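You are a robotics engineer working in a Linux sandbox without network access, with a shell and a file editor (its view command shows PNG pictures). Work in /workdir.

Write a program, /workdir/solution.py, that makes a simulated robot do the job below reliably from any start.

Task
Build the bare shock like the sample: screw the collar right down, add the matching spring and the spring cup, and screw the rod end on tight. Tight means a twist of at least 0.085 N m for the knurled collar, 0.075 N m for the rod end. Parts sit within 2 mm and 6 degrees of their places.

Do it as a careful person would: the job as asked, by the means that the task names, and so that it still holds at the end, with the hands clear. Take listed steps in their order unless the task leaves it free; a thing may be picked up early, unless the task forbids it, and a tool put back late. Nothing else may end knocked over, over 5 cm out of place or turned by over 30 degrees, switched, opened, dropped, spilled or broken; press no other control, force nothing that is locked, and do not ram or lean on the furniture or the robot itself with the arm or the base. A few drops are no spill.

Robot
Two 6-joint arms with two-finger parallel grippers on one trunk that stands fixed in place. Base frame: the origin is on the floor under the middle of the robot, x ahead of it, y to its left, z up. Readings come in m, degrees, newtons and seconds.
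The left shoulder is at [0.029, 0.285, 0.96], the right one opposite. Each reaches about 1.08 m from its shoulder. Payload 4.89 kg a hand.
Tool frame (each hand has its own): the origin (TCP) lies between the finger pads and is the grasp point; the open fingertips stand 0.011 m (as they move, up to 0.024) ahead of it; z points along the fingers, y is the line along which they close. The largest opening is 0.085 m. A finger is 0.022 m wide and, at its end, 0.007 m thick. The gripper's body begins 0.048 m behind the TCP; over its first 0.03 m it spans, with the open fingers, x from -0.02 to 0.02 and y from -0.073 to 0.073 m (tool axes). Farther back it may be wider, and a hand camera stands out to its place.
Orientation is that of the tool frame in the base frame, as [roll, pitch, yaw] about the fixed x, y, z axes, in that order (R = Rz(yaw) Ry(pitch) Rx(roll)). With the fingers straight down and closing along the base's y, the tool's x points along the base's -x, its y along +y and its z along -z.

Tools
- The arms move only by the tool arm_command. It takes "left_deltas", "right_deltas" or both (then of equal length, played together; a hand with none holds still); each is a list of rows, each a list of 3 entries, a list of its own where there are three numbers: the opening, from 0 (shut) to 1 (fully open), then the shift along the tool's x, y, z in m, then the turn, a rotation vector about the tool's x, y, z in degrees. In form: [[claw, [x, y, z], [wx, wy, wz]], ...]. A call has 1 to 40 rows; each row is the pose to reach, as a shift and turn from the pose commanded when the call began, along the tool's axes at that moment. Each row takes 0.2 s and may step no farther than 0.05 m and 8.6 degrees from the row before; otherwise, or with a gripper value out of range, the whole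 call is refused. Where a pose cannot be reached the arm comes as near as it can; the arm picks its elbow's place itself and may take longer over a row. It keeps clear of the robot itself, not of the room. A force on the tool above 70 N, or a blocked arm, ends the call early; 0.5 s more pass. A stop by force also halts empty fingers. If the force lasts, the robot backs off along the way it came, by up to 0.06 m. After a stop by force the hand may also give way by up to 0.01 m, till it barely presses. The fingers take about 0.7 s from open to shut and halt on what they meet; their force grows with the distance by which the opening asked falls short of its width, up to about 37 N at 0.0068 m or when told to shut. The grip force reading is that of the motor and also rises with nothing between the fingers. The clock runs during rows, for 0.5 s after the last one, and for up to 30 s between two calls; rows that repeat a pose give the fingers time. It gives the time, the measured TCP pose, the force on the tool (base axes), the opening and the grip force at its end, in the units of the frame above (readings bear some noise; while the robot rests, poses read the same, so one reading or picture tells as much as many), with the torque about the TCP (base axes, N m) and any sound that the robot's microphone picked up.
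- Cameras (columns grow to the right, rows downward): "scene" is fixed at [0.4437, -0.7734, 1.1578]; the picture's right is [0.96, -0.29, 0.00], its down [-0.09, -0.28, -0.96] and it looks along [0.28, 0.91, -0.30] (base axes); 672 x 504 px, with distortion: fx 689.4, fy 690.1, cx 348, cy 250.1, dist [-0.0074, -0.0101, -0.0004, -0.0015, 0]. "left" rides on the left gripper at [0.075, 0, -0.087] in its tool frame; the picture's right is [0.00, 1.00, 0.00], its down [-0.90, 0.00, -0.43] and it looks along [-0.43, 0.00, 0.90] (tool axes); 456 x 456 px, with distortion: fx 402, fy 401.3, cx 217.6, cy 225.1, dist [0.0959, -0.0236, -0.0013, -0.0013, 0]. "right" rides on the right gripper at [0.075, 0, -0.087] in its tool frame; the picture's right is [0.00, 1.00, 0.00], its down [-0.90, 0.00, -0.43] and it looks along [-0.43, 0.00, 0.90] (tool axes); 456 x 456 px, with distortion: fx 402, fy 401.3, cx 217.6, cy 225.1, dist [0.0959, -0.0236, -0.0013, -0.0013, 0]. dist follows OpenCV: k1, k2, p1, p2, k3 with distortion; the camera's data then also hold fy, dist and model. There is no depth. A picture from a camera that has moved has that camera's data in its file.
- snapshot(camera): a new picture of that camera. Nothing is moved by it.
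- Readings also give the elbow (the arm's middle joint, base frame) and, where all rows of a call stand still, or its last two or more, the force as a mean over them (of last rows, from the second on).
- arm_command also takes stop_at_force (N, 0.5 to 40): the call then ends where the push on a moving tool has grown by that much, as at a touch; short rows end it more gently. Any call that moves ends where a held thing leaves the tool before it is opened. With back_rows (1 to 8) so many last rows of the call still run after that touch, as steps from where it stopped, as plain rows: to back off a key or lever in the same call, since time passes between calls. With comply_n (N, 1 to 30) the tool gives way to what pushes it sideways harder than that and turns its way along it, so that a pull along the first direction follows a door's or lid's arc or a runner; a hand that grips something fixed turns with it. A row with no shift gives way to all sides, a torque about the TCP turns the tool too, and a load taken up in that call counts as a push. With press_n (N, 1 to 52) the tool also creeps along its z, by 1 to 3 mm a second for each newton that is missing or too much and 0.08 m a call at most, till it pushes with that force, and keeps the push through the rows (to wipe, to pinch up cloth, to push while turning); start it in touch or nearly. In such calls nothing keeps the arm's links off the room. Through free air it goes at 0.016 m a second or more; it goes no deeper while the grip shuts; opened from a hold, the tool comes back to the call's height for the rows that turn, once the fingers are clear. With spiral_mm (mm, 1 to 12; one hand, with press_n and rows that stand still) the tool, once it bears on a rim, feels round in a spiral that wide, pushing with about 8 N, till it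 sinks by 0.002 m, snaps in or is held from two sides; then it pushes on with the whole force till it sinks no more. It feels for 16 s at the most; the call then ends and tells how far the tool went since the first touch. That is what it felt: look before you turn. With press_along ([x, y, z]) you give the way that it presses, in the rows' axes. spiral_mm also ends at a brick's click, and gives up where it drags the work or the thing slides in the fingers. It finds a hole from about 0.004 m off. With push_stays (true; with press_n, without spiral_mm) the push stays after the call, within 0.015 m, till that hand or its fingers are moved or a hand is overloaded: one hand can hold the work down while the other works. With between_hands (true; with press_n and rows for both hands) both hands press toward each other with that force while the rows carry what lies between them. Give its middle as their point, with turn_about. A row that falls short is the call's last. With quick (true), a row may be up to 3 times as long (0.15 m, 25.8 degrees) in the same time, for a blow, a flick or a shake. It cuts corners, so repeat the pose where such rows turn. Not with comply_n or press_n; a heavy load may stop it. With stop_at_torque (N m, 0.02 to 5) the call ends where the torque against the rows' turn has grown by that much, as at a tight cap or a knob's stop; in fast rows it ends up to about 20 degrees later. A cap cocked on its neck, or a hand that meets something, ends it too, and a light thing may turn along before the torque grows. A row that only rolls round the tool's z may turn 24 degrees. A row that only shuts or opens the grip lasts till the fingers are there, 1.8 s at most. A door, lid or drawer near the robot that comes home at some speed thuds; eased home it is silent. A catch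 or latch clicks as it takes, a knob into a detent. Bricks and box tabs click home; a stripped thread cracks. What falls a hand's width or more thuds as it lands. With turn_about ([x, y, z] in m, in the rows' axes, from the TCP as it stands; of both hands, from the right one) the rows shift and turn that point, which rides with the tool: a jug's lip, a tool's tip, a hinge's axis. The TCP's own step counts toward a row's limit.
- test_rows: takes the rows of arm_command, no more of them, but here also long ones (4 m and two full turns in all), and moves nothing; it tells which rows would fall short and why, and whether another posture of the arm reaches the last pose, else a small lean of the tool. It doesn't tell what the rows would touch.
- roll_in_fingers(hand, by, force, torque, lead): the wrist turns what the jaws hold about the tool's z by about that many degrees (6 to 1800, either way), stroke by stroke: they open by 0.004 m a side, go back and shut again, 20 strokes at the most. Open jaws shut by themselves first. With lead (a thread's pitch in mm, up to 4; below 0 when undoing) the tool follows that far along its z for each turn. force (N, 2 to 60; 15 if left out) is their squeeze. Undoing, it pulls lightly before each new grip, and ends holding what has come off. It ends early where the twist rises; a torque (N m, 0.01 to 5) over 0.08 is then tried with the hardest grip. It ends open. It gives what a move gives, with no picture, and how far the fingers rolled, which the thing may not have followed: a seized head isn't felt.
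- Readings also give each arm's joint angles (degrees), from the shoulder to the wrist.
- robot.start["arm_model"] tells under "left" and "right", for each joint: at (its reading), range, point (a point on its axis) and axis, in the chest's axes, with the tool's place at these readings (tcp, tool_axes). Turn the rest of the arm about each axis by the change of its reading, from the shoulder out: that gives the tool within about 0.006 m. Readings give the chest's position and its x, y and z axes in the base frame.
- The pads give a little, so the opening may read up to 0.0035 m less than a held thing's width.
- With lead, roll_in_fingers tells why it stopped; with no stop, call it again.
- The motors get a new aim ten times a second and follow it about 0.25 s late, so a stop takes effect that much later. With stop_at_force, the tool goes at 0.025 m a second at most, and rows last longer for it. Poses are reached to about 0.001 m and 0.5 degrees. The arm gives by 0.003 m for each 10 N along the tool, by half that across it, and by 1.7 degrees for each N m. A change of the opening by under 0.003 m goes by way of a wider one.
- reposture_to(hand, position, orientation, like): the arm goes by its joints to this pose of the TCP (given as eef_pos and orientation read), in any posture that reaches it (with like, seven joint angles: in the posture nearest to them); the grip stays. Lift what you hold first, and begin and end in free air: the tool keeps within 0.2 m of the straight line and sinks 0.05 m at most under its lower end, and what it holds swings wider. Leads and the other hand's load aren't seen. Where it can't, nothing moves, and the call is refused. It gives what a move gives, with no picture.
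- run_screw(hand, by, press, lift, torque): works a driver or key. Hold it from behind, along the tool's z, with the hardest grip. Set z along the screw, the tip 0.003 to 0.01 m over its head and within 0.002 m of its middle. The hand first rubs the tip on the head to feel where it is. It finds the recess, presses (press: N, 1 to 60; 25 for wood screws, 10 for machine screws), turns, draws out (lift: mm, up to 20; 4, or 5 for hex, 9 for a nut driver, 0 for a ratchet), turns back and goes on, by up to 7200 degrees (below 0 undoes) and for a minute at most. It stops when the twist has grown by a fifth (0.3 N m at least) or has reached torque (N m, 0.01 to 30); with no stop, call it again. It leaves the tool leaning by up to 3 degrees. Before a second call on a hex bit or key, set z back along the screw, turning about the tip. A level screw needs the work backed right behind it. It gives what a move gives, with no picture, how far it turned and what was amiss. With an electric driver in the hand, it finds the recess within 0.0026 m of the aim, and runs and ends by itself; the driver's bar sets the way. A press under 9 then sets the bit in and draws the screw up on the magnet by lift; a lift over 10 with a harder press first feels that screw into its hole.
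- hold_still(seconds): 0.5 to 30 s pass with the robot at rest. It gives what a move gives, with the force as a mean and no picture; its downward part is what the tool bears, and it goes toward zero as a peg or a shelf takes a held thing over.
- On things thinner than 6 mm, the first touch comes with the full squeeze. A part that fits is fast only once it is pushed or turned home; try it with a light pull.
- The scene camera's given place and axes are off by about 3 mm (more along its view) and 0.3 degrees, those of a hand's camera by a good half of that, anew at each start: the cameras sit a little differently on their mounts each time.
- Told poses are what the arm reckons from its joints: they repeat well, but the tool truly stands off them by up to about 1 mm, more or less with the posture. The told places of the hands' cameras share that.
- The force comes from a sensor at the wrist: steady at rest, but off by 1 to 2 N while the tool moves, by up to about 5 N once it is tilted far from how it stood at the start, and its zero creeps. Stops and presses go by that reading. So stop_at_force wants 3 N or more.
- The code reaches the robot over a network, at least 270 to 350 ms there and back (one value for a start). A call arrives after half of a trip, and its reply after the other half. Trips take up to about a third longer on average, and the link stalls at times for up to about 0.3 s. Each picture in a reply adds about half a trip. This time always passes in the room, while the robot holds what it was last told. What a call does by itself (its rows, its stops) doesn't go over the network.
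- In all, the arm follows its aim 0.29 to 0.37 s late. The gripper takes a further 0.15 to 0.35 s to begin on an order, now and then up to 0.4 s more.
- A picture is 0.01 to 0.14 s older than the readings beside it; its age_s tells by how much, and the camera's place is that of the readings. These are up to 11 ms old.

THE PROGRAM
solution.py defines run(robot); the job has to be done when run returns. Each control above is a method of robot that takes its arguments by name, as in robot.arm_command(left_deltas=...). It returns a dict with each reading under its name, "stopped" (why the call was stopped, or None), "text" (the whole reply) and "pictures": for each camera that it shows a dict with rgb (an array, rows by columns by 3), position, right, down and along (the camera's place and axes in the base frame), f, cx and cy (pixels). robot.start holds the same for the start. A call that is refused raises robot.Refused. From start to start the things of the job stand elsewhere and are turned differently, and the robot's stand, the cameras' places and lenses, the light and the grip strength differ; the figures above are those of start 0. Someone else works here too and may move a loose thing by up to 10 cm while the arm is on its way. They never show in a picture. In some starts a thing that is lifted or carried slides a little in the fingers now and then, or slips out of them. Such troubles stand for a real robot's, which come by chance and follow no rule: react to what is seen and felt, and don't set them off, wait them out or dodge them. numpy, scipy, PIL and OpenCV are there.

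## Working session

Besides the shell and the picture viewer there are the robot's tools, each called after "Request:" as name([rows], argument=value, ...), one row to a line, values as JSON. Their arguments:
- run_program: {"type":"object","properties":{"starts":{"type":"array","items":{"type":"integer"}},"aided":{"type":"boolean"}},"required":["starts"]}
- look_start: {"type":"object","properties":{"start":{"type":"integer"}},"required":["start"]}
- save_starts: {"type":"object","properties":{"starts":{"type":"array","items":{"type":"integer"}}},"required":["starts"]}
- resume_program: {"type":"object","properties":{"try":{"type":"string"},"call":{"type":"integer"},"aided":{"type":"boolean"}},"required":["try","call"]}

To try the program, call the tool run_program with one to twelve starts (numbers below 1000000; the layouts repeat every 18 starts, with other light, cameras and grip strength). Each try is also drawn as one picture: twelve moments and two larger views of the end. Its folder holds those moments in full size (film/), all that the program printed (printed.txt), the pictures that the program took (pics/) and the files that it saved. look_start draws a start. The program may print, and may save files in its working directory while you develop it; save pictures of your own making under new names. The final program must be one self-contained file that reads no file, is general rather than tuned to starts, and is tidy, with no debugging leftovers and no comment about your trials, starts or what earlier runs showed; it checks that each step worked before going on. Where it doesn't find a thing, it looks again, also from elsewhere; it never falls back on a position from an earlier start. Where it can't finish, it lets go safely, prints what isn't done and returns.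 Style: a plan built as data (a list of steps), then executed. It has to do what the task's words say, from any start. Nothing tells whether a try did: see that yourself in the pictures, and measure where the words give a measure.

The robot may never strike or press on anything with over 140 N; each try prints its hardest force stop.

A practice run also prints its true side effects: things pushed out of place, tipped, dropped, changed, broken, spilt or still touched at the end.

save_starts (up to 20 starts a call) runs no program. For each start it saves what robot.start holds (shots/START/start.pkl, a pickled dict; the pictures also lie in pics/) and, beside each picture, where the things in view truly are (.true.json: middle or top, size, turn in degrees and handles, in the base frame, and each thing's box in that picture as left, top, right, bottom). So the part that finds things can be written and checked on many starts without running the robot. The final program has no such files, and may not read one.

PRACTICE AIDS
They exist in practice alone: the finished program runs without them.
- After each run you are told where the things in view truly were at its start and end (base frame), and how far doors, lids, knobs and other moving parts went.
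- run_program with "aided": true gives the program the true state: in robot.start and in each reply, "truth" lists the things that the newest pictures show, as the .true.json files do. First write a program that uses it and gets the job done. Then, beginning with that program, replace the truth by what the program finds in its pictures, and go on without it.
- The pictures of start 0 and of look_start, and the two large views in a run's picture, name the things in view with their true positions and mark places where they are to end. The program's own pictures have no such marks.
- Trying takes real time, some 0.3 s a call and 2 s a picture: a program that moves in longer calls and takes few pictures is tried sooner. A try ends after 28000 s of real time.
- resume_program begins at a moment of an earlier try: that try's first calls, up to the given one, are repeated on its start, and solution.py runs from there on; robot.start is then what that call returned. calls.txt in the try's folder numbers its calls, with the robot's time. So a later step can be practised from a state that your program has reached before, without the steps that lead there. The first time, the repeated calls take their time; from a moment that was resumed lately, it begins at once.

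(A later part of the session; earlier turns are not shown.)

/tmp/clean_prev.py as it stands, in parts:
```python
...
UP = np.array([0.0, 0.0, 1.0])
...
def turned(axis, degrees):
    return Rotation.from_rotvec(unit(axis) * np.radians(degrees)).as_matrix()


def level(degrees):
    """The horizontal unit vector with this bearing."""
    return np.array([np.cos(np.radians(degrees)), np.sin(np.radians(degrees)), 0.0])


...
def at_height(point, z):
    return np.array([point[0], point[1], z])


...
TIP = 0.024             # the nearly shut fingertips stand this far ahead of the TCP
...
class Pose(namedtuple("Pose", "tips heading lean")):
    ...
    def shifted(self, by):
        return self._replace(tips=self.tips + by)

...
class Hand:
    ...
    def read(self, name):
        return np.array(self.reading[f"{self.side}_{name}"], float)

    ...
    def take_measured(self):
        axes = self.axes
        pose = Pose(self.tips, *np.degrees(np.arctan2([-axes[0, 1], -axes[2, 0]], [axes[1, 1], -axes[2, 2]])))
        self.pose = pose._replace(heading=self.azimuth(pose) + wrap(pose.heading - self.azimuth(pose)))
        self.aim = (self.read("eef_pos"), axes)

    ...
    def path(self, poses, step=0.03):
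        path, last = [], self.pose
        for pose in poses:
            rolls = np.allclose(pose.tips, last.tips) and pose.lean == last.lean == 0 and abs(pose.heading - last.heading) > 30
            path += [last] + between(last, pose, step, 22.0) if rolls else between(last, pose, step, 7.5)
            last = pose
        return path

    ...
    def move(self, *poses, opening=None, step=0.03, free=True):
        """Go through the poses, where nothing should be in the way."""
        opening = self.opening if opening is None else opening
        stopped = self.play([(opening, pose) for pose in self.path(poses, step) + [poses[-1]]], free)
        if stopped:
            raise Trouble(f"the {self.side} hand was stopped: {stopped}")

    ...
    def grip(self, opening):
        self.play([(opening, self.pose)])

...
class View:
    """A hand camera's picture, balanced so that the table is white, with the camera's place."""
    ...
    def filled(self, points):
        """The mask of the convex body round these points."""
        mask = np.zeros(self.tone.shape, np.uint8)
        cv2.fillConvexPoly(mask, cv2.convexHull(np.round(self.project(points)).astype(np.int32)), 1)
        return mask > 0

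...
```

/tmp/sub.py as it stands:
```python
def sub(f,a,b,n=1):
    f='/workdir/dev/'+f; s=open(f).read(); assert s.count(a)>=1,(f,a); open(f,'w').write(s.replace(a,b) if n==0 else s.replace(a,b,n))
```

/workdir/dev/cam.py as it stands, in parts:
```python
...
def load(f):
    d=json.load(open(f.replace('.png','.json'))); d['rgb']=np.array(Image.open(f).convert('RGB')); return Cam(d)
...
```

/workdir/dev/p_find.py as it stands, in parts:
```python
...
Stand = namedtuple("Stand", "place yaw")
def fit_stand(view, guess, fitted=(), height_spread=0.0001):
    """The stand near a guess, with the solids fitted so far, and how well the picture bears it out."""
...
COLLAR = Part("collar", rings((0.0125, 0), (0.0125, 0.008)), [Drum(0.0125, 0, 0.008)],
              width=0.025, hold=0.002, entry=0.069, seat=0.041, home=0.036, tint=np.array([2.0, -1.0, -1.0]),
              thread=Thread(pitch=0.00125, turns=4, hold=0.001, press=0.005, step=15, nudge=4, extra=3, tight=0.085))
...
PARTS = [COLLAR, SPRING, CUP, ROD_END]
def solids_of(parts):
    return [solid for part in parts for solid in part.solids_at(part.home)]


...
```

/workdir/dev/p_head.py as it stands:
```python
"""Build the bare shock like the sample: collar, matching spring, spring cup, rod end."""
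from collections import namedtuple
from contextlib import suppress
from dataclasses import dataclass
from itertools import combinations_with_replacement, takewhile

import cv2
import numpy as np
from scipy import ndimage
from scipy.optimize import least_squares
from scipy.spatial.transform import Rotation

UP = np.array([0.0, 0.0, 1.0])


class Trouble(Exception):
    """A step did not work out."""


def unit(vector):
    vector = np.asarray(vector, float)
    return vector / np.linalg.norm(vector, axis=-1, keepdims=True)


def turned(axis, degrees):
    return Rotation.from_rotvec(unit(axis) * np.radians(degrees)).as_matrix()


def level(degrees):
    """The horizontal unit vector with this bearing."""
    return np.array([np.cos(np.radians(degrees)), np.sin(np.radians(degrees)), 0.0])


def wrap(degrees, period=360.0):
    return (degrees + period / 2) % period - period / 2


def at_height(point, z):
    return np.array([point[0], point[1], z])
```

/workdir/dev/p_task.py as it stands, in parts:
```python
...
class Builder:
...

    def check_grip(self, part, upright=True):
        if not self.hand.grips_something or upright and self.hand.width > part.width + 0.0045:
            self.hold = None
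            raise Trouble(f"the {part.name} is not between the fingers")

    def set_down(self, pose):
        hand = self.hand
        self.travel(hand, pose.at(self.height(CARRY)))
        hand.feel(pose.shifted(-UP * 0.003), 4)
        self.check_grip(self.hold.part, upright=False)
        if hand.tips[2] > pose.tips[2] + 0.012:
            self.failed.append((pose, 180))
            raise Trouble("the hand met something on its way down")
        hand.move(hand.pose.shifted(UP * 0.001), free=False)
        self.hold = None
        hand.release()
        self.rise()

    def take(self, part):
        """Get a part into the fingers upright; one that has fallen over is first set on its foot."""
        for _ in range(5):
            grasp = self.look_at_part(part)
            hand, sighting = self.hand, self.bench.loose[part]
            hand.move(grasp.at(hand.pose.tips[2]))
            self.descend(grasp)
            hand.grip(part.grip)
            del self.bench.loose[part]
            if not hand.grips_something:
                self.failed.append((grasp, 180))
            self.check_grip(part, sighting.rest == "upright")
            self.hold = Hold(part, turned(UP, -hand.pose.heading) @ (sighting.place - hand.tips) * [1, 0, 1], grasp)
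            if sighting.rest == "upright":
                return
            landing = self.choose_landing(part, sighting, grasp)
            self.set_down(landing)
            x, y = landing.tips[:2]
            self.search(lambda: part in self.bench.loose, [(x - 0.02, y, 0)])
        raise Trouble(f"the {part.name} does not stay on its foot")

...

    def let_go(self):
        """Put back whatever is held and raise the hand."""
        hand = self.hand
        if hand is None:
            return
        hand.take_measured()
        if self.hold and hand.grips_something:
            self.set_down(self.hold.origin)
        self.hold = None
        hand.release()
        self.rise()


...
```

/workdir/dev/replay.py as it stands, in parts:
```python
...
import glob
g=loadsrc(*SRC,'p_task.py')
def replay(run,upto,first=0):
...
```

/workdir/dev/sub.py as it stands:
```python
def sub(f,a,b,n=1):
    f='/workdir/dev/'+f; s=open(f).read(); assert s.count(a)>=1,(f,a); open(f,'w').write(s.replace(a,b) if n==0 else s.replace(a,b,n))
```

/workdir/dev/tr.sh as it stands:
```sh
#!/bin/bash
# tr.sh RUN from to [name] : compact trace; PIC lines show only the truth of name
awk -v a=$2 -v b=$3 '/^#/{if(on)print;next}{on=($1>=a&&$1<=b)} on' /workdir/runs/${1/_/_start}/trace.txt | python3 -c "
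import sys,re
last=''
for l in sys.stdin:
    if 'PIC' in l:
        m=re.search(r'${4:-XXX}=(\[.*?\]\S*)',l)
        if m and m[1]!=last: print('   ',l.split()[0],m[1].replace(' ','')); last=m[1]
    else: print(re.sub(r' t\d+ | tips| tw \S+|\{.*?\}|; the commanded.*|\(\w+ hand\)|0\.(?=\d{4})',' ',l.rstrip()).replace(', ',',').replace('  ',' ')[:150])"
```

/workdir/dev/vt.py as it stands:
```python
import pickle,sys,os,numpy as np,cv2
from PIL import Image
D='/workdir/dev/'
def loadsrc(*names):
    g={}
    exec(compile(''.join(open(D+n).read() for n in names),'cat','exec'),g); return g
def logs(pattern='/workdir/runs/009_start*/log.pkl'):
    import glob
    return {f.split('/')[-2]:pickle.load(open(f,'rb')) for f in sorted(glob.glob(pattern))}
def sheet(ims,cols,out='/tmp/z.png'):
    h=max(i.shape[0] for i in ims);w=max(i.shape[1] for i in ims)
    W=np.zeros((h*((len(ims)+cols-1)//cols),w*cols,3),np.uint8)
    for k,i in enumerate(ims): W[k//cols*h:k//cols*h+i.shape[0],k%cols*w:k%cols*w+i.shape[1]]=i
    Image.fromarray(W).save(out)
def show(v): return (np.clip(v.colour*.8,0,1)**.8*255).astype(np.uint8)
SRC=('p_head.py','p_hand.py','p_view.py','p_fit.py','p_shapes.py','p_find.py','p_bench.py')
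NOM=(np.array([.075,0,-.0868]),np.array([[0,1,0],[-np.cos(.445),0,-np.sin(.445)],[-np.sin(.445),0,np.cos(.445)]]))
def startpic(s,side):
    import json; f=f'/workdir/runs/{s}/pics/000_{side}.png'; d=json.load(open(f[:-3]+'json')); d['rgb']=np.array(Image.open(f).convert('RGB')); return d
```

View /workdir/runs/027_start92/film.png

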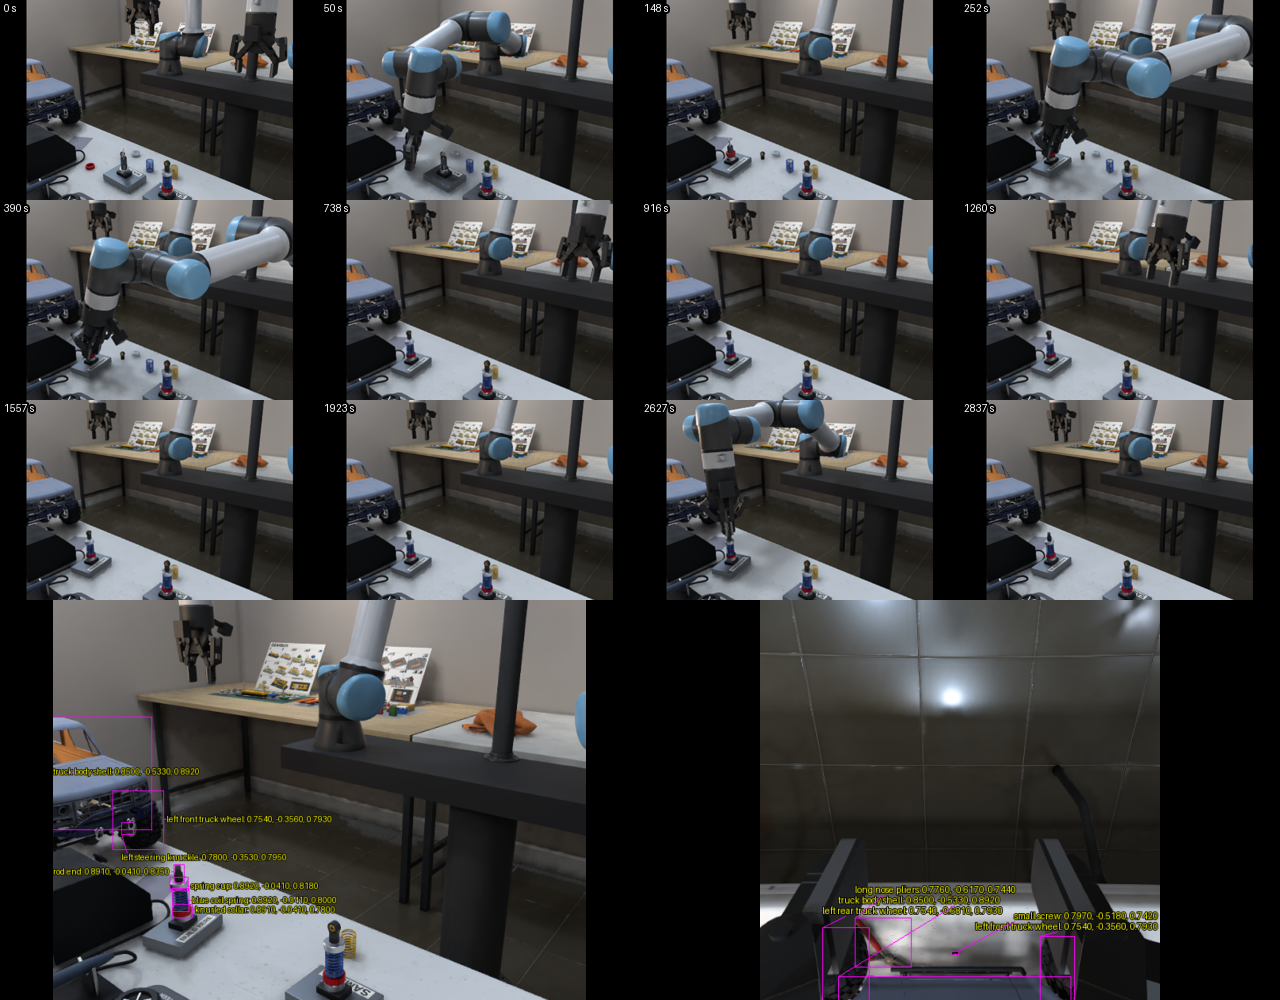

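```bash
cd /workdir/dev; python3 - <<'E'
import glob,re,pickle,collections,numpy as np
W=collections.defaultdict(list)
for d in sorted(glob.glob('/workdir/runs/0[12][0-9]_start*')):
    try: L=pickle.load(open(d+'/log.pkl','rb'))
    except Exception: continue
    for p in L:
        if p.get('hold') and ('put_on' in p['tag'] or 'look_at_stand' in p['tag']) and 'take' not in p['tag']: W[p['hold'][0]].append((round(p['hand'][2]*1000,1),d[-12:],p['n']))
for k,v in W.items(): v.sort(); print(k,len(v),v[:7],np.percentile([x[0] for x in v],[5,50,95]),v[-3:])
E
./tr.sh 027_113 120 215 "rod end" | cut -c1-125 | grep -v "move<screw\|turn_part" 
```

```text
collar 222 [(14.9, '/027_start92', 27), (14.9, '/027_start92', 30), (24.7, '/012_start54', 22), (24.7, '/012_start54', 24), (24.7, '/012_start54', 25), (24.7, '/012_start54', 27), (24.7, '/012_start54', 29)] [24.7 24.8 24.9] [(24.9, '/026_start95', 29), (24.9, '/026_start95', 31), (24.9, '/026_start95', 33)]
spring 201 [(19.5, '026_start100', 111), (19.5, '026_start100', 112), (19.5, '026_start100', 114), (19.5, '026_start100', 116), (19.6, '/026_start90', 111), (19.6, '/026_start90', 113), (19.6, '/026_start90', 114)] [19.6 20.  20.1] [(20.1, '027_start111', 109), (20.1, '027_start111', 111), (20.1, '027_start111', 113)]
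spring cup 196 [(22.3, '/018_start82', 129), (22.3, '/018_start82', 131), (22.3, '/018_start82', 132), (22.3, '/018_start82', 134), (22.3, '/018_start82', 136), (22.3, '/018_start82', 138), (22.3, '/027_start92', 296)] [22.3 22.8 22.9] [(22.9, '/026_start91', 135), (22.9, '/026_start91', 137), (22.9, '/026_start91', 139)]
rod end 207 [(10.6, '/026_start96', 234), (10.6, '/026_start96', 236), (10.6, '/026_start96', 237), (10.6, '/026_start96', 239), (10.6, '/026_start96', 241), (10.6, '/026_start96', 243), (10.6, '/026_start96', 245)] [10.6 10.8 12.8] [(12.8, '/021_start86', 33), (12.9, '/010_start42', 197), (12.9, '/010_start42', 201)]
120 l move<travel<shock_shows  8408 0377 8701 hd -25.8 ln 25.8 w 0601 F [-1.5,0.2,0.8] 
    121 [0.89,-0.095,0.752]/134.0/0
122 l move<travel<look_at_part  7955 0480 8697 hd -41.7 ln 2.0 w 0340 F [0.0,-0.2,-0.3] 
123 l feel<descend<look_at_part  7963 0480 7953 hd -41.7 ln 2.0 w 0340 F [-0.4,-0.3,0.1]  
125 l move<take<put_on  7967 0488 7955 hd -41.7 ln 2.0 w 0340 F [-0.3,-0.3,-0.3] 
126 l feel<descend<take  7961 0493 7441 hd -41.7 ln 2.0 w 0340 F [-0.7,-0.2,-0.1]  
127 l grip<take<put_on  7962 0493 7443 hd -42.2 ln 2.0 w 0228 F [-0.4,-0.1,0.3] 
129 l move<carry<look_at_stand  8760 0196 8697 hd -26.2 ln 2.0 w 0228 F [-0.5,0.0,-0.2] 
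132 l move<put_on  8762 0198 8406 hd -26.2 ln 2.0 w 0228 F [-0.7,-0.1,-0.2] 
134 l feel<push_home<put_on  8759 0199 8167 hd -26.2 ln 2.1 w 0228 F [-1.1,0.7,5.4]  
136 l grip<release<put_on  8759 0200 8167 hd -26.2 ln 2.0 w 0321 F [-0.2,0.0,-0.2] 
137 l move<rise<travel  8760 0200 8696 hd -26.2 ln 2.0 w 0321 F [-0.8,0.8,-0.8] 
138 l move<travel<shock_shows  8403 0375 8704 hd -26.2 ln 26.0 w 0601 F [-2.0,-0.1,0.6] 
140 l move<park<travel  4497 5243 1.0008 hd -0.1 ln -0.0 w 0601 F [-0.2,0.1,-0.4] 
141 r move<travel<look_at_part  7693 - 0966 9404 hd 24.6 ln 10.0 w 0220 F [0.1,-0.2,-0.9] 
142 r move<travel<look_at_part  8892 - 0975 8700 hd -44.8 ln 6.3 w 0220 F [0.1,-0.2,0.2] 
143 r feel<descend<look_at_part  8898 - 0966 7951 hd -44.7 ln 5.8 w 0220 F [0.5,-0.4,0.5]  
145 r move<take<put_on  8892 - 0953 7949 hd -46.3 ln 5.8 w 0220 F [0.5,-0.6,0.0] 
146 r feel<descend<take  8892 - 0953 7447 hd -46.3 ln 5.8 w 0220 F [0.1,-0.2,0.0]  
147 r grip<take<put_on  8893 - 0952 7448 hd -46.3 ln 5.7 w 0108 F [0.2,0.1,0.0] 
149 r move<carry<look_at_stand  8768 0200 8704 hd 28.2 ln 6.0 w 0108 F [0.5,-0.5,-0.7] 
    150 [0.877,0.021,0.879]/-151.0/1
152 r move<put_on  8761 0193 8417 hd 28.2 ln 6.1 w 0108 F [0.1,0.3,0.3] 
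    153 [0.877,0.02,0.849]/-151.0/1
154 r feel<push_home<put_on  8762 0193 8317 hd 28.2 ln 6.2 w 0108 F [-1.2,-0.6,7.0]  
    155 [0.877,0.02,0.839]/-152.0/0
156 r grip<release<put_on  8761 0192 8316 hd 28.2 ln 6.1 w 0200 F [0.4,0.2,0.1] 
157 r move<rise<travel  8761 0195 8706 hd 28.2 ln 6.1 w 0200 F [-0.1,0.2,-1.1] 
158 r move<travel<shock_shows  8412 - 0001 8698 hd 28.1 ln 26.1 w 0601 F [0.3,-0.3,-0.2] 
160 r move<travel<look_at_stand  8763 0190 8706 hd 28.4 ln 6.0 w 0211 F [-0.3,0.0,0.2] 
162 r move<travel<screw  8774 0198 8702 hd 28.4 ln 8.2 w 0211 F [-0.2,-0.4,0.0] 
163 r feel<descend<screw  8770 0196 8404 hd 28.4 ln 8.2 w 0211 F [0.0,0.0,0.1]  
165 r grip<screw  8769 0196 8405 hd 28.3 ln 8.0 w 0069 F [-0.1,-0.1,0.4] 
169 r grip<screw  8769 0194 8402 hd -16.7 ln 8.1 w 0211 F [-0.2,-0.6,0.0] 
171 r grip<screw  8768 0199 8405 hd 73.1 ln 7.9 w 0132 F [-2.4,2.0,-0.2] 
175 r grip<screw  8773 0191 8407 hd -16.6 ln 7.9 w 0209 F [0.1,0.2,0.0] 
177 r grip<screw  8766 0201 8405 hd 73.4 ln 8.2 w 0069 F [-0.8,2.5,0.2] 
181 r grip<screw  8771 0190 8403 hd -16.8 ln 8.0 w 0211 F [0.5,-0.8,-0.3] 
183 r grip<screw  8766 0194 8401 hd 73.2 ln 8.0 w 0132 F [-2.1,-2.6,-0.2] 
187 r grip<screw  8771 0202 8400 hd -16.7 ln 8.2 w 0209 F [0.3,-0.2,0.2] 
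189 r grip<screw  8768 0199 8401 hd 73.4 ln 8.1 w 0069 F [-1.9,0.4,0.4] 
193 r grip<screw  8772 0191 8400 hd -16.5 ln 8.3 w 0211 F [0.1,-0.1,0.0] 
195 r grip<screw  8766 0197 8403 hd 73.1 ln 7.6 w 0132 F [-2.1,0.7,0.7] 
199 r grip<screw  8770 0191 8393 hd -16.6 ln 8.0 w 0209 F [0.1,-0.4,0.1] 
201 r grip<screw  8768 0201 8395 hd 73.5 ln 7.9 w 0069 F [-1.9,0.9,-0.1] 
205 r grip<screw  8772 0193 8394 hd -16.4 ln 7.9 w 0211 F [0.3,0.2,-0.1] 
207 r grip<screw  8766 0195 8397 hd 73.3 ln 8.1 w 0132 F [-1.0,-0.1,0.7] 
211 r grip<screw  8770 0192 8389 hd -16.5 ln 8.1 w 0209 F [0.0,-0.1,-0.3] 
213 r grip<screw  8769 0197 8387 hd 73.1 ln 7.9 w 0069 F [-0.9,-0.4,-0.4] 
```

```bash
cd /workdir/dev; ./tr.sh 027_102 160 300 "blue coi" | cut -c1-110 | grep -v "move<screw\|turn_part" | head -90
```

```text
160 r move<travel<shock_shows  8889 - 0468 8701 hd 23.9 ln 26.2 w 0595 F [0.6,-2.2,0.3] 
    161 [0.811,-0.205,0.756]/-76.0/0
## The collar is down and tight: 0.244 N m after 4.0 turns.
162 r move<travel<look_at_part  8092 - 1191 8703 hd 21.9 ln 11.9 w 0308 F [-0.2,-0.9,0.0] 
163 r feel<descend<look_at_part  8086 - 1199 7950 hd 21.9 ln 11.8 w 0308 F [0.0,-0.9,0.1]  
165 r move<rise<travel  8089 - 1198 8696 hd 21.9 ln 11.8 w 0308 F [0.5,-1.5,-0.1] 
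166 r move<travel<search  7881 - 1194 9597 hd 22.0 ln -0.1 w 0852 F [0.0,0.0,0.3] 
168 r move<travel<look_at_part  8109 - 2042 8695 hd 16.2 ln 12.0 w 0312 F [0.2,-0.7,0.4] 
169 r feel<descend<look_at_part  8117 - 2037 7948 hd 15.7 ln 12.0 w 0312 F [0.4,-1.2,1.1]  
171 r move<take<put_on  8103 - 2045 7953 hd 15.7 ln 12.0 w 0312 F [0.2,-1.0,0.1] 
172 r feel<descend<take  8099 - 2037 7536 hd 16.2 ln 12.0 w 0312 F [0.3,-1.2,0.5]  
173 r grip<take<put_on  8099 - 2037 7537 hd 16.2 ln 12.1 w 0200 F [0.1,-0.5,1.1] 
    174 [0.811,-0.204,0.756]/-76.0/0
175 r move<carry<look_at_stand  9255 - 0296 8705 hd 24.1 ln 12.2 w 0200 F [0.1,-1.1,0.3] 
    176 [0.926,-0.03,0.873]/-68.0/0
178 r move<put_on  9264 - 0292 8282 hd 24.1 ln 12.2 w 0200 F [0.0,-1.3,0.2] 
    179 [0.928,-0.03,0.831]/-68.0/0
180 r move<put_on  9265 - 0291 8290 hd 24.1 ln 12.1 w 0200 F [0.3,-1.1,0.6] 
    181 [0.927,-0.03,0.831]/-68.0/0
182 r move<put_on  9265 - 0290 8287 hd 24.6 ln 12.2 w 0200 F [-0.1,-1.1,0.5] 
    183 [0.927,-0.03,0.831]/-67.0/0
184 r feel<push_home<put_on  9262 - 0297 7977 hd 24.1 ln 11.9 w 0200 F [-1.7,-1.6,6.7]  
    185 [0.927,-0.03,0.8]/-68.0/0
186 r grip<release<put_on  9262 - 0297 7978 hd 24.2 ln 11.8 w 0289 F [0.2,-1.4,0.5] 
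187 r move<rise<travel  9258 - 0299 8697 hd 24.2 ln 11.8 w 0289 F [0.1,-1.4,-0.1] 
188 r move<travel<shock_shows  8898 - 0463 8700 hd 24.6 ln 26.0 w 0601 F [0.8,-2.1,0.0] 
190 r move<travel<look_at_part  8569 0088 8689 hd 28.3 ln 11.9 w 0341 F [-0.1,-1.6,0.7] 
191 r feel<descend<look_at_part  8571 0088 7949 hd 28.2 ln 11.9 w 0341 F [0.3,-1.5,1.1]  
193 r move<take<put_on  8560 0080 7952 hd 28.2 ln 11.9 w 0341 F [0.0,-1.7,0.5] 
194 r feel<descend<take  8560 0082 7442 hd 28.2 ln 11.9 w 0341 F [-0.6,-1.2,0.8]  
195 r grip<take<put_on  8564 0081 7434 hd 28.3 ln 12.3 w 0227 F [0.1,-1.7,0.7] 
197 r move<carry<look_at_stand  9263 - 0300 8699 hd 24.3 ln 12.2 w 0227 F [0.2,-1.7,0.6] 
200 r move<put_on  9262 - 0299 8395 hd 24.3 ln 11.8 w 0227 F [0.0,-1.3,0.4] 
202 r feel<push_home<put_on  9254 - 0297 8159 hd 24.4 ln 12.0 w 0227 F [-1.4,-2.0,7.2]  
204 r grip<release<put_on  9254 - 0298 8159 hd 24.4 ln 12.0 w 0316 F [0.2,-1.0,0.6] 
205 r move<rise<travel  9258 - 0299 8695 hd 24.4 ln 12.0 w 0316 F [0.2,-1.7,0.6] 
206 r move<travel<shock_shows  8900 - 0453 8696 hd 24.0 ln 26.0 w 0605 F [0.5,-2.0,0.0] 
208 r move<travel<look_at_part  7969 - 0439 8695 hd 68.0 ln 12.1 w 0224 F [0.5,-1.3,0.9] 
209 r feel<descend<look_at_part  7969 - 0435 7949 hd 68.1 ln 12.1 w 0224 F [-0.2,-1.0,0.8]  
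211 r move<take<put_on  7967 - 0436 7951 hd 70.6 ln 12.1 w 0224 F [0.3,-1.2,0.4] 
212 r feel<descend<take  7965 - 0447 7433 hd 70.6 ln 12.1 w 0224 F [0.2,-1.1,0.4]  
213 r grip<take<put_on  7965 - 0447 7433 hd 70.6 ln 12.1 w 0108 F [-0.2,-1.2,0.3] 
215 r move<carry<look_at_stand  9260 - 0287 8696 hd 24.5 ln 12.2 w 0108 F [-0.1,-1.2,0.4] 
218 r move<put_on  9252 - 0301 8397 hd 24.1 ln 11.8 w 0108 F [0.4,-1.6,0.8] 
220 r move<put_on  9253 - 0298 8397 hd 24.1 ln 12.2 w 0108 F [0.3,-1.1,0.9] 
222 r move<put_on  9252 - 0300 8395 hd 24.4 ln 11.9 w 0108 F [0.6,-1.5,0.2] 
224 r feel<push_home<put_on  9252 - 0303 8305 hd 24.5 ln 11.9 w 0108 F [-1.3,-1.6,0.6]  stopped in row 7 : the
    225 [0.927,-0.03,0.8]/-66.0/0
226 r grip<release<put_on  9257 - 0293 8306 hd 24.4 ln 12.2 w 0200 F [0.1,-1.5,1.0] 
227 r move<rise<travel  9258 - 0298 8697 hd 24.4 ln 12.2 w 0200 F [0.7,-0.9,0.3] 
228 r move<travel<shock_shows  8904 - 0455 8699 hd 23.9 ln 26.2 w 0601 F [0.9,-2.1,0.5] 
230 r move<travel<look_at_stand  9260 - 0299 8688 hd 24.2 ln 11.7 w 0208 F [0.4,-1.1,0.8] 
232 r move<travel<screw  9266 - 0297 8695 hd 24.6 ln 16.0 w 0208 F [0.3,-1.5,-0.3] 
233 r feel<descend<screw  9265 - 0300 8405 hd 24.6 ln 16.1 w 0208 F [0.7,-1.7,0.6]  
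235 r grip<screw  9263 - 0299 8406 hd 24.6 ln 16.0 w 0072 F [0.2,-1.2,0.7] 
239 r grip<screw  9256 - 0300 8400 hd -20.8 ln 15.9 w 0208 F [0.9,-1.5,0.5] 
241 r grip<screw  9258 - 0303 8406 hd 69.0 ln 15.9 w 0127 F [-1.5,-3.5,1.0] 
245 r grip<screw  9256 - 0299 8400 hd -20.8 ln 15.9 w 0208 F [0.0,-1.5,0.4] 
247 r grip<screw  9261 - 0296 8396 hd 69.1 ln 15.8 w 0072 F [1.0,-0.5,0.4] 
251 r grip<screw  9252 - 0298 8403 hd -20.7 ln 16.1 w 0212 F [0.5,-1.0,-0.4] 
253 r grip<screw  9256 - 0302 8397 hd 69.2 ln 15.9 w 0133 F [-1.6,-1.3,0.5] 
257 r grip<screw  9260 - 0299 8395 hd -20.6 ln 16.2 w 0208 F [0.4,-1.0,0.2] 
259 r grip<screw  9258 - 0296 8396 hd 69.5 ln 15.9 w 0068 F [0.2,-2.0,1.0] 
263 r grip<screw  9261 - 0302 8394 hd -20.4 ln 15.7 w 0208 F [0.7,-1.4,0.0] 
265 r grip<screw  9261 - 0296 8399 hd 69.1 ln 16.3 w 0127 F [-1.8,-2.9,0.6] 
269 r grip<screw  9262 - 0301 8390 hd -20.4 ln 16.3 w 0208 F [1.1,-0.7,0.0] 
271 r grip<screw  9258 - 0298 8392 hd 69.3 ln 16.2 w 0072 F [-0.7,-1.8,0.1] 
275 r grip<screw  9259 - 0299 8389 hd -20.5 ln 15.7 w 0208 F [0.7,-0.9,0.0] 
277 r grip<screw  9260 - 0299 8388 hd 69.3 ln 15.9 w 0133 F [0.3,-1.3,-0.3] 
281 r grip<screw  9263 - 0298 8390 hd -20.7 ln 16.0 w 0208 F [0.8,-1.4,0.1] 
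283 r grip<screw  9258 - 0299 8390 hd 69.1 ln 16.1 w 0072 F [-0.8,-0.7,0.3] 
287 r grip<screw  9256 - 0296 8388 hd -20.8 ln 16.1 w 0208 F [0.5,-1.5,0.6] 
289 r grip<screw  9260 - 0296 8383 hd 69.5 ln 15.8 w 0127 F [-0.5,-0.4,-1.4] 
293 r grip<screw  9262 - 0296 8387 hd -20.9 ln 15.9 w 0208 F [1.2,-1.1,0.0] 
295 r grip<screw  9262 - 0302 8389 hd 69.1 ln 16.1 w 0072 F [0.9,-1.8,0.4] 
299 r grip<screw  9261 - 0294 8382 hd -20.5 ln 16.1 w 0208 F [1.0,-0.8,0.4] 
```

```bash
cd /workdir/dev; python3 - <<'E'
from sub import sub
sub('p_task.py','''    def check_grip(self, part, upright=True):
        if not self.hand.grips_something or upright and self.hand.width > part.width + 0.0045:
''','''    def check_grip(self, part, by_width=True):
        if not self.hand.grips_something or by_width and not -0.002 < self.hand.width - part.width < 0.0045:
''')
sub('p_task.py',"self.check_grip(self.hold.part, upright=False)","self.check_grip(self.hold.part, by_width=False)")
sub('p_task.py','self.check_grip(part, sighting.rest == "upright")','self.check_grip(part, by_width=sighting.rest == "upright")')
sub('p_task.py','''            hand.grip(part.grip)
            self.check_grip(part)
            hand.move(start.shifted''','''            hand.grip(part.grip)
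            self.check_grip(part, by_width=part is COLLAR)
            hand.move(start.shifted''')
sub('p_task.py','''    def let_go(self):
        """Put back whatever is held and raise the hand."""
        hand = self.hand
        if hand is None:
            return
        hand.take_measured()
        if self.hold and hand.grips_something:
            self.set_down(self.hold.origin)
''','''    def comes_free(self):
        """Whether what is held follows a short lift without the stand hanging on it."""
        hand, start = self.hand, self.hand.pose
        hand.move(start.shifted(UP * 0.008), free=False)
        free = hand.read("ft_force")[2] > -4.5
        if not free:
            hand.move(start, free=False)
        return free

    def let_go(self):
        """Put back whatever is held, or leave it where it is fast, and raise the hand."""
        hand = self.hand
        if hand is None:
            return
        hand.take_measured()
        with suppress(Trouble):
            if self.hold and hand.grips_something and self.comes_free():
                self.set_down(self.hold.origin)
''')
E
cat > shares.py <<'E'
"""shares.py PATTERN: how well the stand fits in the logged hover pictures"""
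import sys; sys.path.insert(0,'/workdir/dev')
from vt import *
import glob, multiprocessing as mp, collections
cv2.setNumThreads(1)
g=loadsrc(*SRC); globals().update({k:v for k,v in g.items() if not k.startswith('__')})
def one(f):
    out=[]
    for p in pickle.load(open(f,'rb')):
        if not p['tag'].startswith(('look<look_at_stand','look<shock_shows')): continue
        v=View(p,p['mount'],*p['hand']); fitted=[q for q in PARTS if q.name in p['fitted']]
        if p['hold']:
            part=next(q for q in PARTS if q.name==p['hold'][0]); tips=p['hand'][0]+TIP*p['hand'][1][:,2]
            v.clear&=~ndimage.binary_dilation(v.filled(tips+turned(UP,p['pose'][1])@p['hold'][1]+part.hull),iterations=3)
        st=Stand(*p['stand']); s,share=fit_stand(v,st._replace(place=at_height(st.place,p['table'])),solids_of(fitted))
        t=p['truth'].get('shock stand')
        out.append((f.split('/')[-2],p['n'],p['tag'].split('<')[1],bool(p['hold']),len(fitted),share,t and np.hypot(*(s.place-t['centre'])[:2])*1000,round(s.yaw)))
    return out
R=sum(mp.Pool(os.cpu_count()).map(one,sorted(glob.glob('/workdir/runs/%s/log.pkl'%sys.argv[1]))),[])
D_=collections.defaultdict(list)
for r in R:
    if r[0]!='027_start92': D_[r[2:5]].append(r)
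for k,v in sorted(D_.items()):
    v.sort(key=lambda r:r[5]); print(k,len(v),np.round(np.percentile([r[5] for r in v],[0,10,50]),2),[(r[0][:3]+r[0][9:],r[1],round(r[5],2)) for r in v[:3]])
print([(r[1],r[2][:6],r[4],round(r[5],2),r[6] and round(r[6],1),r[7]) for r in R if r[0]=='027_start92'][:40])
E
python3 shares.py '02[67]_*'
```

```text
('look_at_stand', False, 0) 18 [0.79 0.81 0.85] [('027102', 13, 0.79), ('02692', 13, 0.8), ('027112', 13, 0.81)]
('look_at_stand', False, 1) 19 [0.75 0.77 0.81] [('026102', 39, 0.75), ('02692', 39, 0.76), ('027102', 33, 0.77)]
('look_at_stand', False, 3) 1 [0.81 0.81 0.81] [('027108', 141, 0.81)]
('look_at_stand', False, 4) 16 [0.69 0.73 0.76] [('027102', 231, 0.69), ('02696', 251, 0.73), ('026107', 240, 0.74)]
('look_at_stand', True, 0) 18 [0.79 0.82 0.85] [('02692', 25, 0.79), ('027102', 23, 0.82), ('027100', 39, 0.82)]
('look_at_stand', True, 1) 17 [0.73 0.79 0.83] [('02692', 115, 0.73), ('027102', 177, 0.77), ('02696', 181, 0.8)]
('look_at_stand', True, 2) 16 [0.7  0.71 0.77] [('02697', 130, 0.7), ('027102', 199, 0.71), ('026100', 136, 0.72)]
('look_at_stand', True, 3) 16 [0.7  0.75 0.79] [('027102', 217, 0.7), ('027100', 207, 0.74), ('02696', 237, 0.75)]
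('shock_shows', False, 1) 36 [0.69 0.7  0.77] [('02692', 103, 0.69), ('02692', 35, 0.69), ('02785', 31, 0.69)]
('shock_shows', False, 2) 38 [0.54 0.55 0.63] [('026102', 209, 0.54), ('026102', 185, 0.55), ('026102', 228, 0.55)]
('shock_shows', False, 3) 37 [0.56 0.59 0.69] [('02692', 249, 0.56), ('02692', 477, 0.58), ('02692', 213, 0.59)]
('shock_shows', False, 4) 56 [0.44 0.65 0.72] [('027102', 423, 0.44), ('02697', 249, 0.46), ('02696', 440, 0.47)]
[(13, 'look_a', 0, 0.8, np.float64(0.4), 0), (23, 'look_a', 0, 0.8, np.float64(0.3), 0), (41, 'shock_', 1, 0.09, np.float64(115.2), -1), (44, 'shock_', 1, 0.12, np.float64(117.1), -2), (47, 'shock_', 1, 0.05, np.float64(113.0), 0), (104, 'shock_', 1, 0.7, np.float64(0.3), -79), (106, 'look_a', 1, 0.7, np.float64(0.3), -79), (237, 'shock_', 1, 0.71, np.float64(1.2), -79), (249, 'look_a', 1, 0.65, np.float64(0.2), -79), (257, 'shock_', 2, 0.6, np.float64(0.3), -79), (267, 'look_a', 2, 0.62, np.float64(0.3), -79), (277, 'shock_', 3, 0.54, np.float64(0.5), -79), (279, 'shock_', 3, 0.6, np.float64(0.3), -79), (281, 'shock_', 3, 0.66, np.float64(0.5), -79), (297, 'look_a', 2, 0.63, np.float64(0.5), -79), (305, 'shock_', 3, 0.63, np.float64(0.4), -79), (315, 'look_a', 3, 0.65, np.float64(0.2), -79), (323, 'shock_', 4, 0.58, np.float64(0.1), -79), (325, 'look_a', 4, 0.61, np.float64(0.3), -79), (355, 'look_a', 4, 0.58, np.float64(0.4), -79), (367, 'look_a', 4, 0.58, np.float64(0.2), -79), (397, 'shock_', 4, 0.59, np.float64(0.4), -79), (399, 'look_a', 4, 0.59, np.float64(0.2), -79), (429, 'look_a', 4, 0.59, np.float64(0.1), -79), (441, 'look_a', 4, 0.58, np.float64(0.3), -79), (471, 'shock_', 4, 0.59, np.float64(0.4), -79), (473, 'look_a', 4, 0.55, np.float64(0.6), -78), (503, 'look_a', 4, 0.59, np.float64(0.4), -79), (533, 'look_a',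 4, 0.61, np.float64(0.5), -79), (563, 'shock_', 4, 0.62, np.float64(0.3), -79), (565, 'look_a', 4, 0.61, np.float64(0.4), -79), (595, 'look_a', 4, 0.59, np.float64(0.3), -79), (625, 'look_a', 4, 0.59, np.float64(0.3), -79), (655, 'shock_', 4, 0.58, np.float64(0.4), -79), (657, 'look_a', 4, 0.59, np.float64(0.3), -79), (687, 'look_a', 4, 0.6, np.float64(0.5), -79), (717, 'look_a', 4, 0.59, np.float64(0.5), -79), (747, 'shock_', 4, 0.55, np.float64(0.5), -79), (749, 'look_a', 4, 0.56, np.float64(0.2), -79), (779, 'look_a', 4, 0.61, np.float64(0.2), -79)]
```

```bash
cd /workdir/dev; cat > /tmp/t4.py <<'E'
import sys; sys.path.insert(0,'/workdir/dev')
from vt import *
import glob, multiprocessing as mp, collections
cv2.setNumThreads(1)
g=loadsrc(*SRC); globals().update({k:v for k,v in g.items() if not k.startswith('__')})
def one(f):
    out=[]; rng=np.random.default_rng(1)
    if '027_start92' in f: return out
    for p in pickle.load(open(f,'rb')):
        if not p['tag'].startswith(('look<look_at_stand',)): continue
        v=View(p,p['mount'],*p['hand']); fitted=[q for q in PARTS if q.name in p['fitted']]
        if p['hold']:
            part=next(q for q in PARTS if q.name==p['hold'][0]); tips=p['hand'][0]+TIP*p['hand'][1][:,2]
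            v.clear&=~ndimage.binary_dilation(v.filled(tips+turned(UP,p['pose'][1])@p['hold'][1]+part.hull),iterations=3)
        st=Stand(*p['stand']); s0,sh0=fit_stand(v,st._replace(place=at_height(st.place,p['table'])),solids_of(fitted))
        for k in range(4):
            if k<3: d=level(rng.choice([0,90,180,270,45,135]))*rng.uniform(.006,.015); t=0
            else: d=0*UP; t=rng.uniform(10,30)
            s,share=fit_stand(v,Stand(s0.place+d,s0.yaw+t),solids_of(fitted))
            out.append((k==3,len(fitted),share,np.hypot(*(s.place-s0.place)[:2])*1000,s.yaw-s0.yaw))
    return out
R=np.array(sum(mp.Pool(os.cpu_count()).map(one,sorted(glob.glob('/workdir/runs/027_*/log.pkl'))),[]))
for yaw in (0,1):
  for n in range(5):
    A=R[(R[:,0]==yaw)&(R[:,1]==n)]; bad=A[(A[:,3]>.8)|(abs(A[:,4])>3)]
    if len(bad): print('yaw' if yaw else 'shift',n,len(A),len(bad),'share of wrong fits p50/p90/max',np.round(np.percentile(bad[:,2],[50,90,100]),2),'pos err of the 3 best',np.round(bad[np.argsort(-bad[:,2])[:3],3],1))
E
python3 /tmp/t4.py
```

```text
shift 0 54 54 share of wrong fits p50/p90/max [0.42 0.51 0.53] pos err of the 3 best [4.  4.3 3.3]
shift 1 54 54 share of wrong fits p50/p90/max [0.42 0.48 0.52] pos err of the 3 best [4.5 4.7 3.3]
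shift 2 27 27 share of wrong fits p50/p90/max [0.4  0.45 0.45] pos err of the 3 best [16.1  6.1 16. ]
shift 3 30 21 share of wrong fits p50/p90/max [0.4  0.45 0.5 ] pos err of the 3 best [2.  2.8 2.2]
shift 4 27 27 share of wrong fits p50/p90/max [0.38 0.44 0.45] pos err of the 3 best [6.  2.1 8.5]
yaw 0 18 18 share of wrong fits p50/p90/max [0.52 0.55 0.58] pos err of the 3 best [0.  0.  0.1]
yaw 1 18 18 share of wrong fits p50/p90/max [0.54 0.56 0.57] pos err of the 3 best [0.1 0.  0. ]
yaw 2 9 9 share of wrong fits p50/p90/max [0.51 0.52 0.52] pos err of the 3 best [0.3 0.3 0.3]
yaw 3 10 10 share of wrong fits p50/p90/max [0.5  0.52 0.53] pos err of the 3 best [0.1 0.1 0.1]
yaw 4 9 9 share of wrong fits p50/p90/max [0.49 0.52 0.55] pos err of the 3 best [0.4 0.1 0.5]
```

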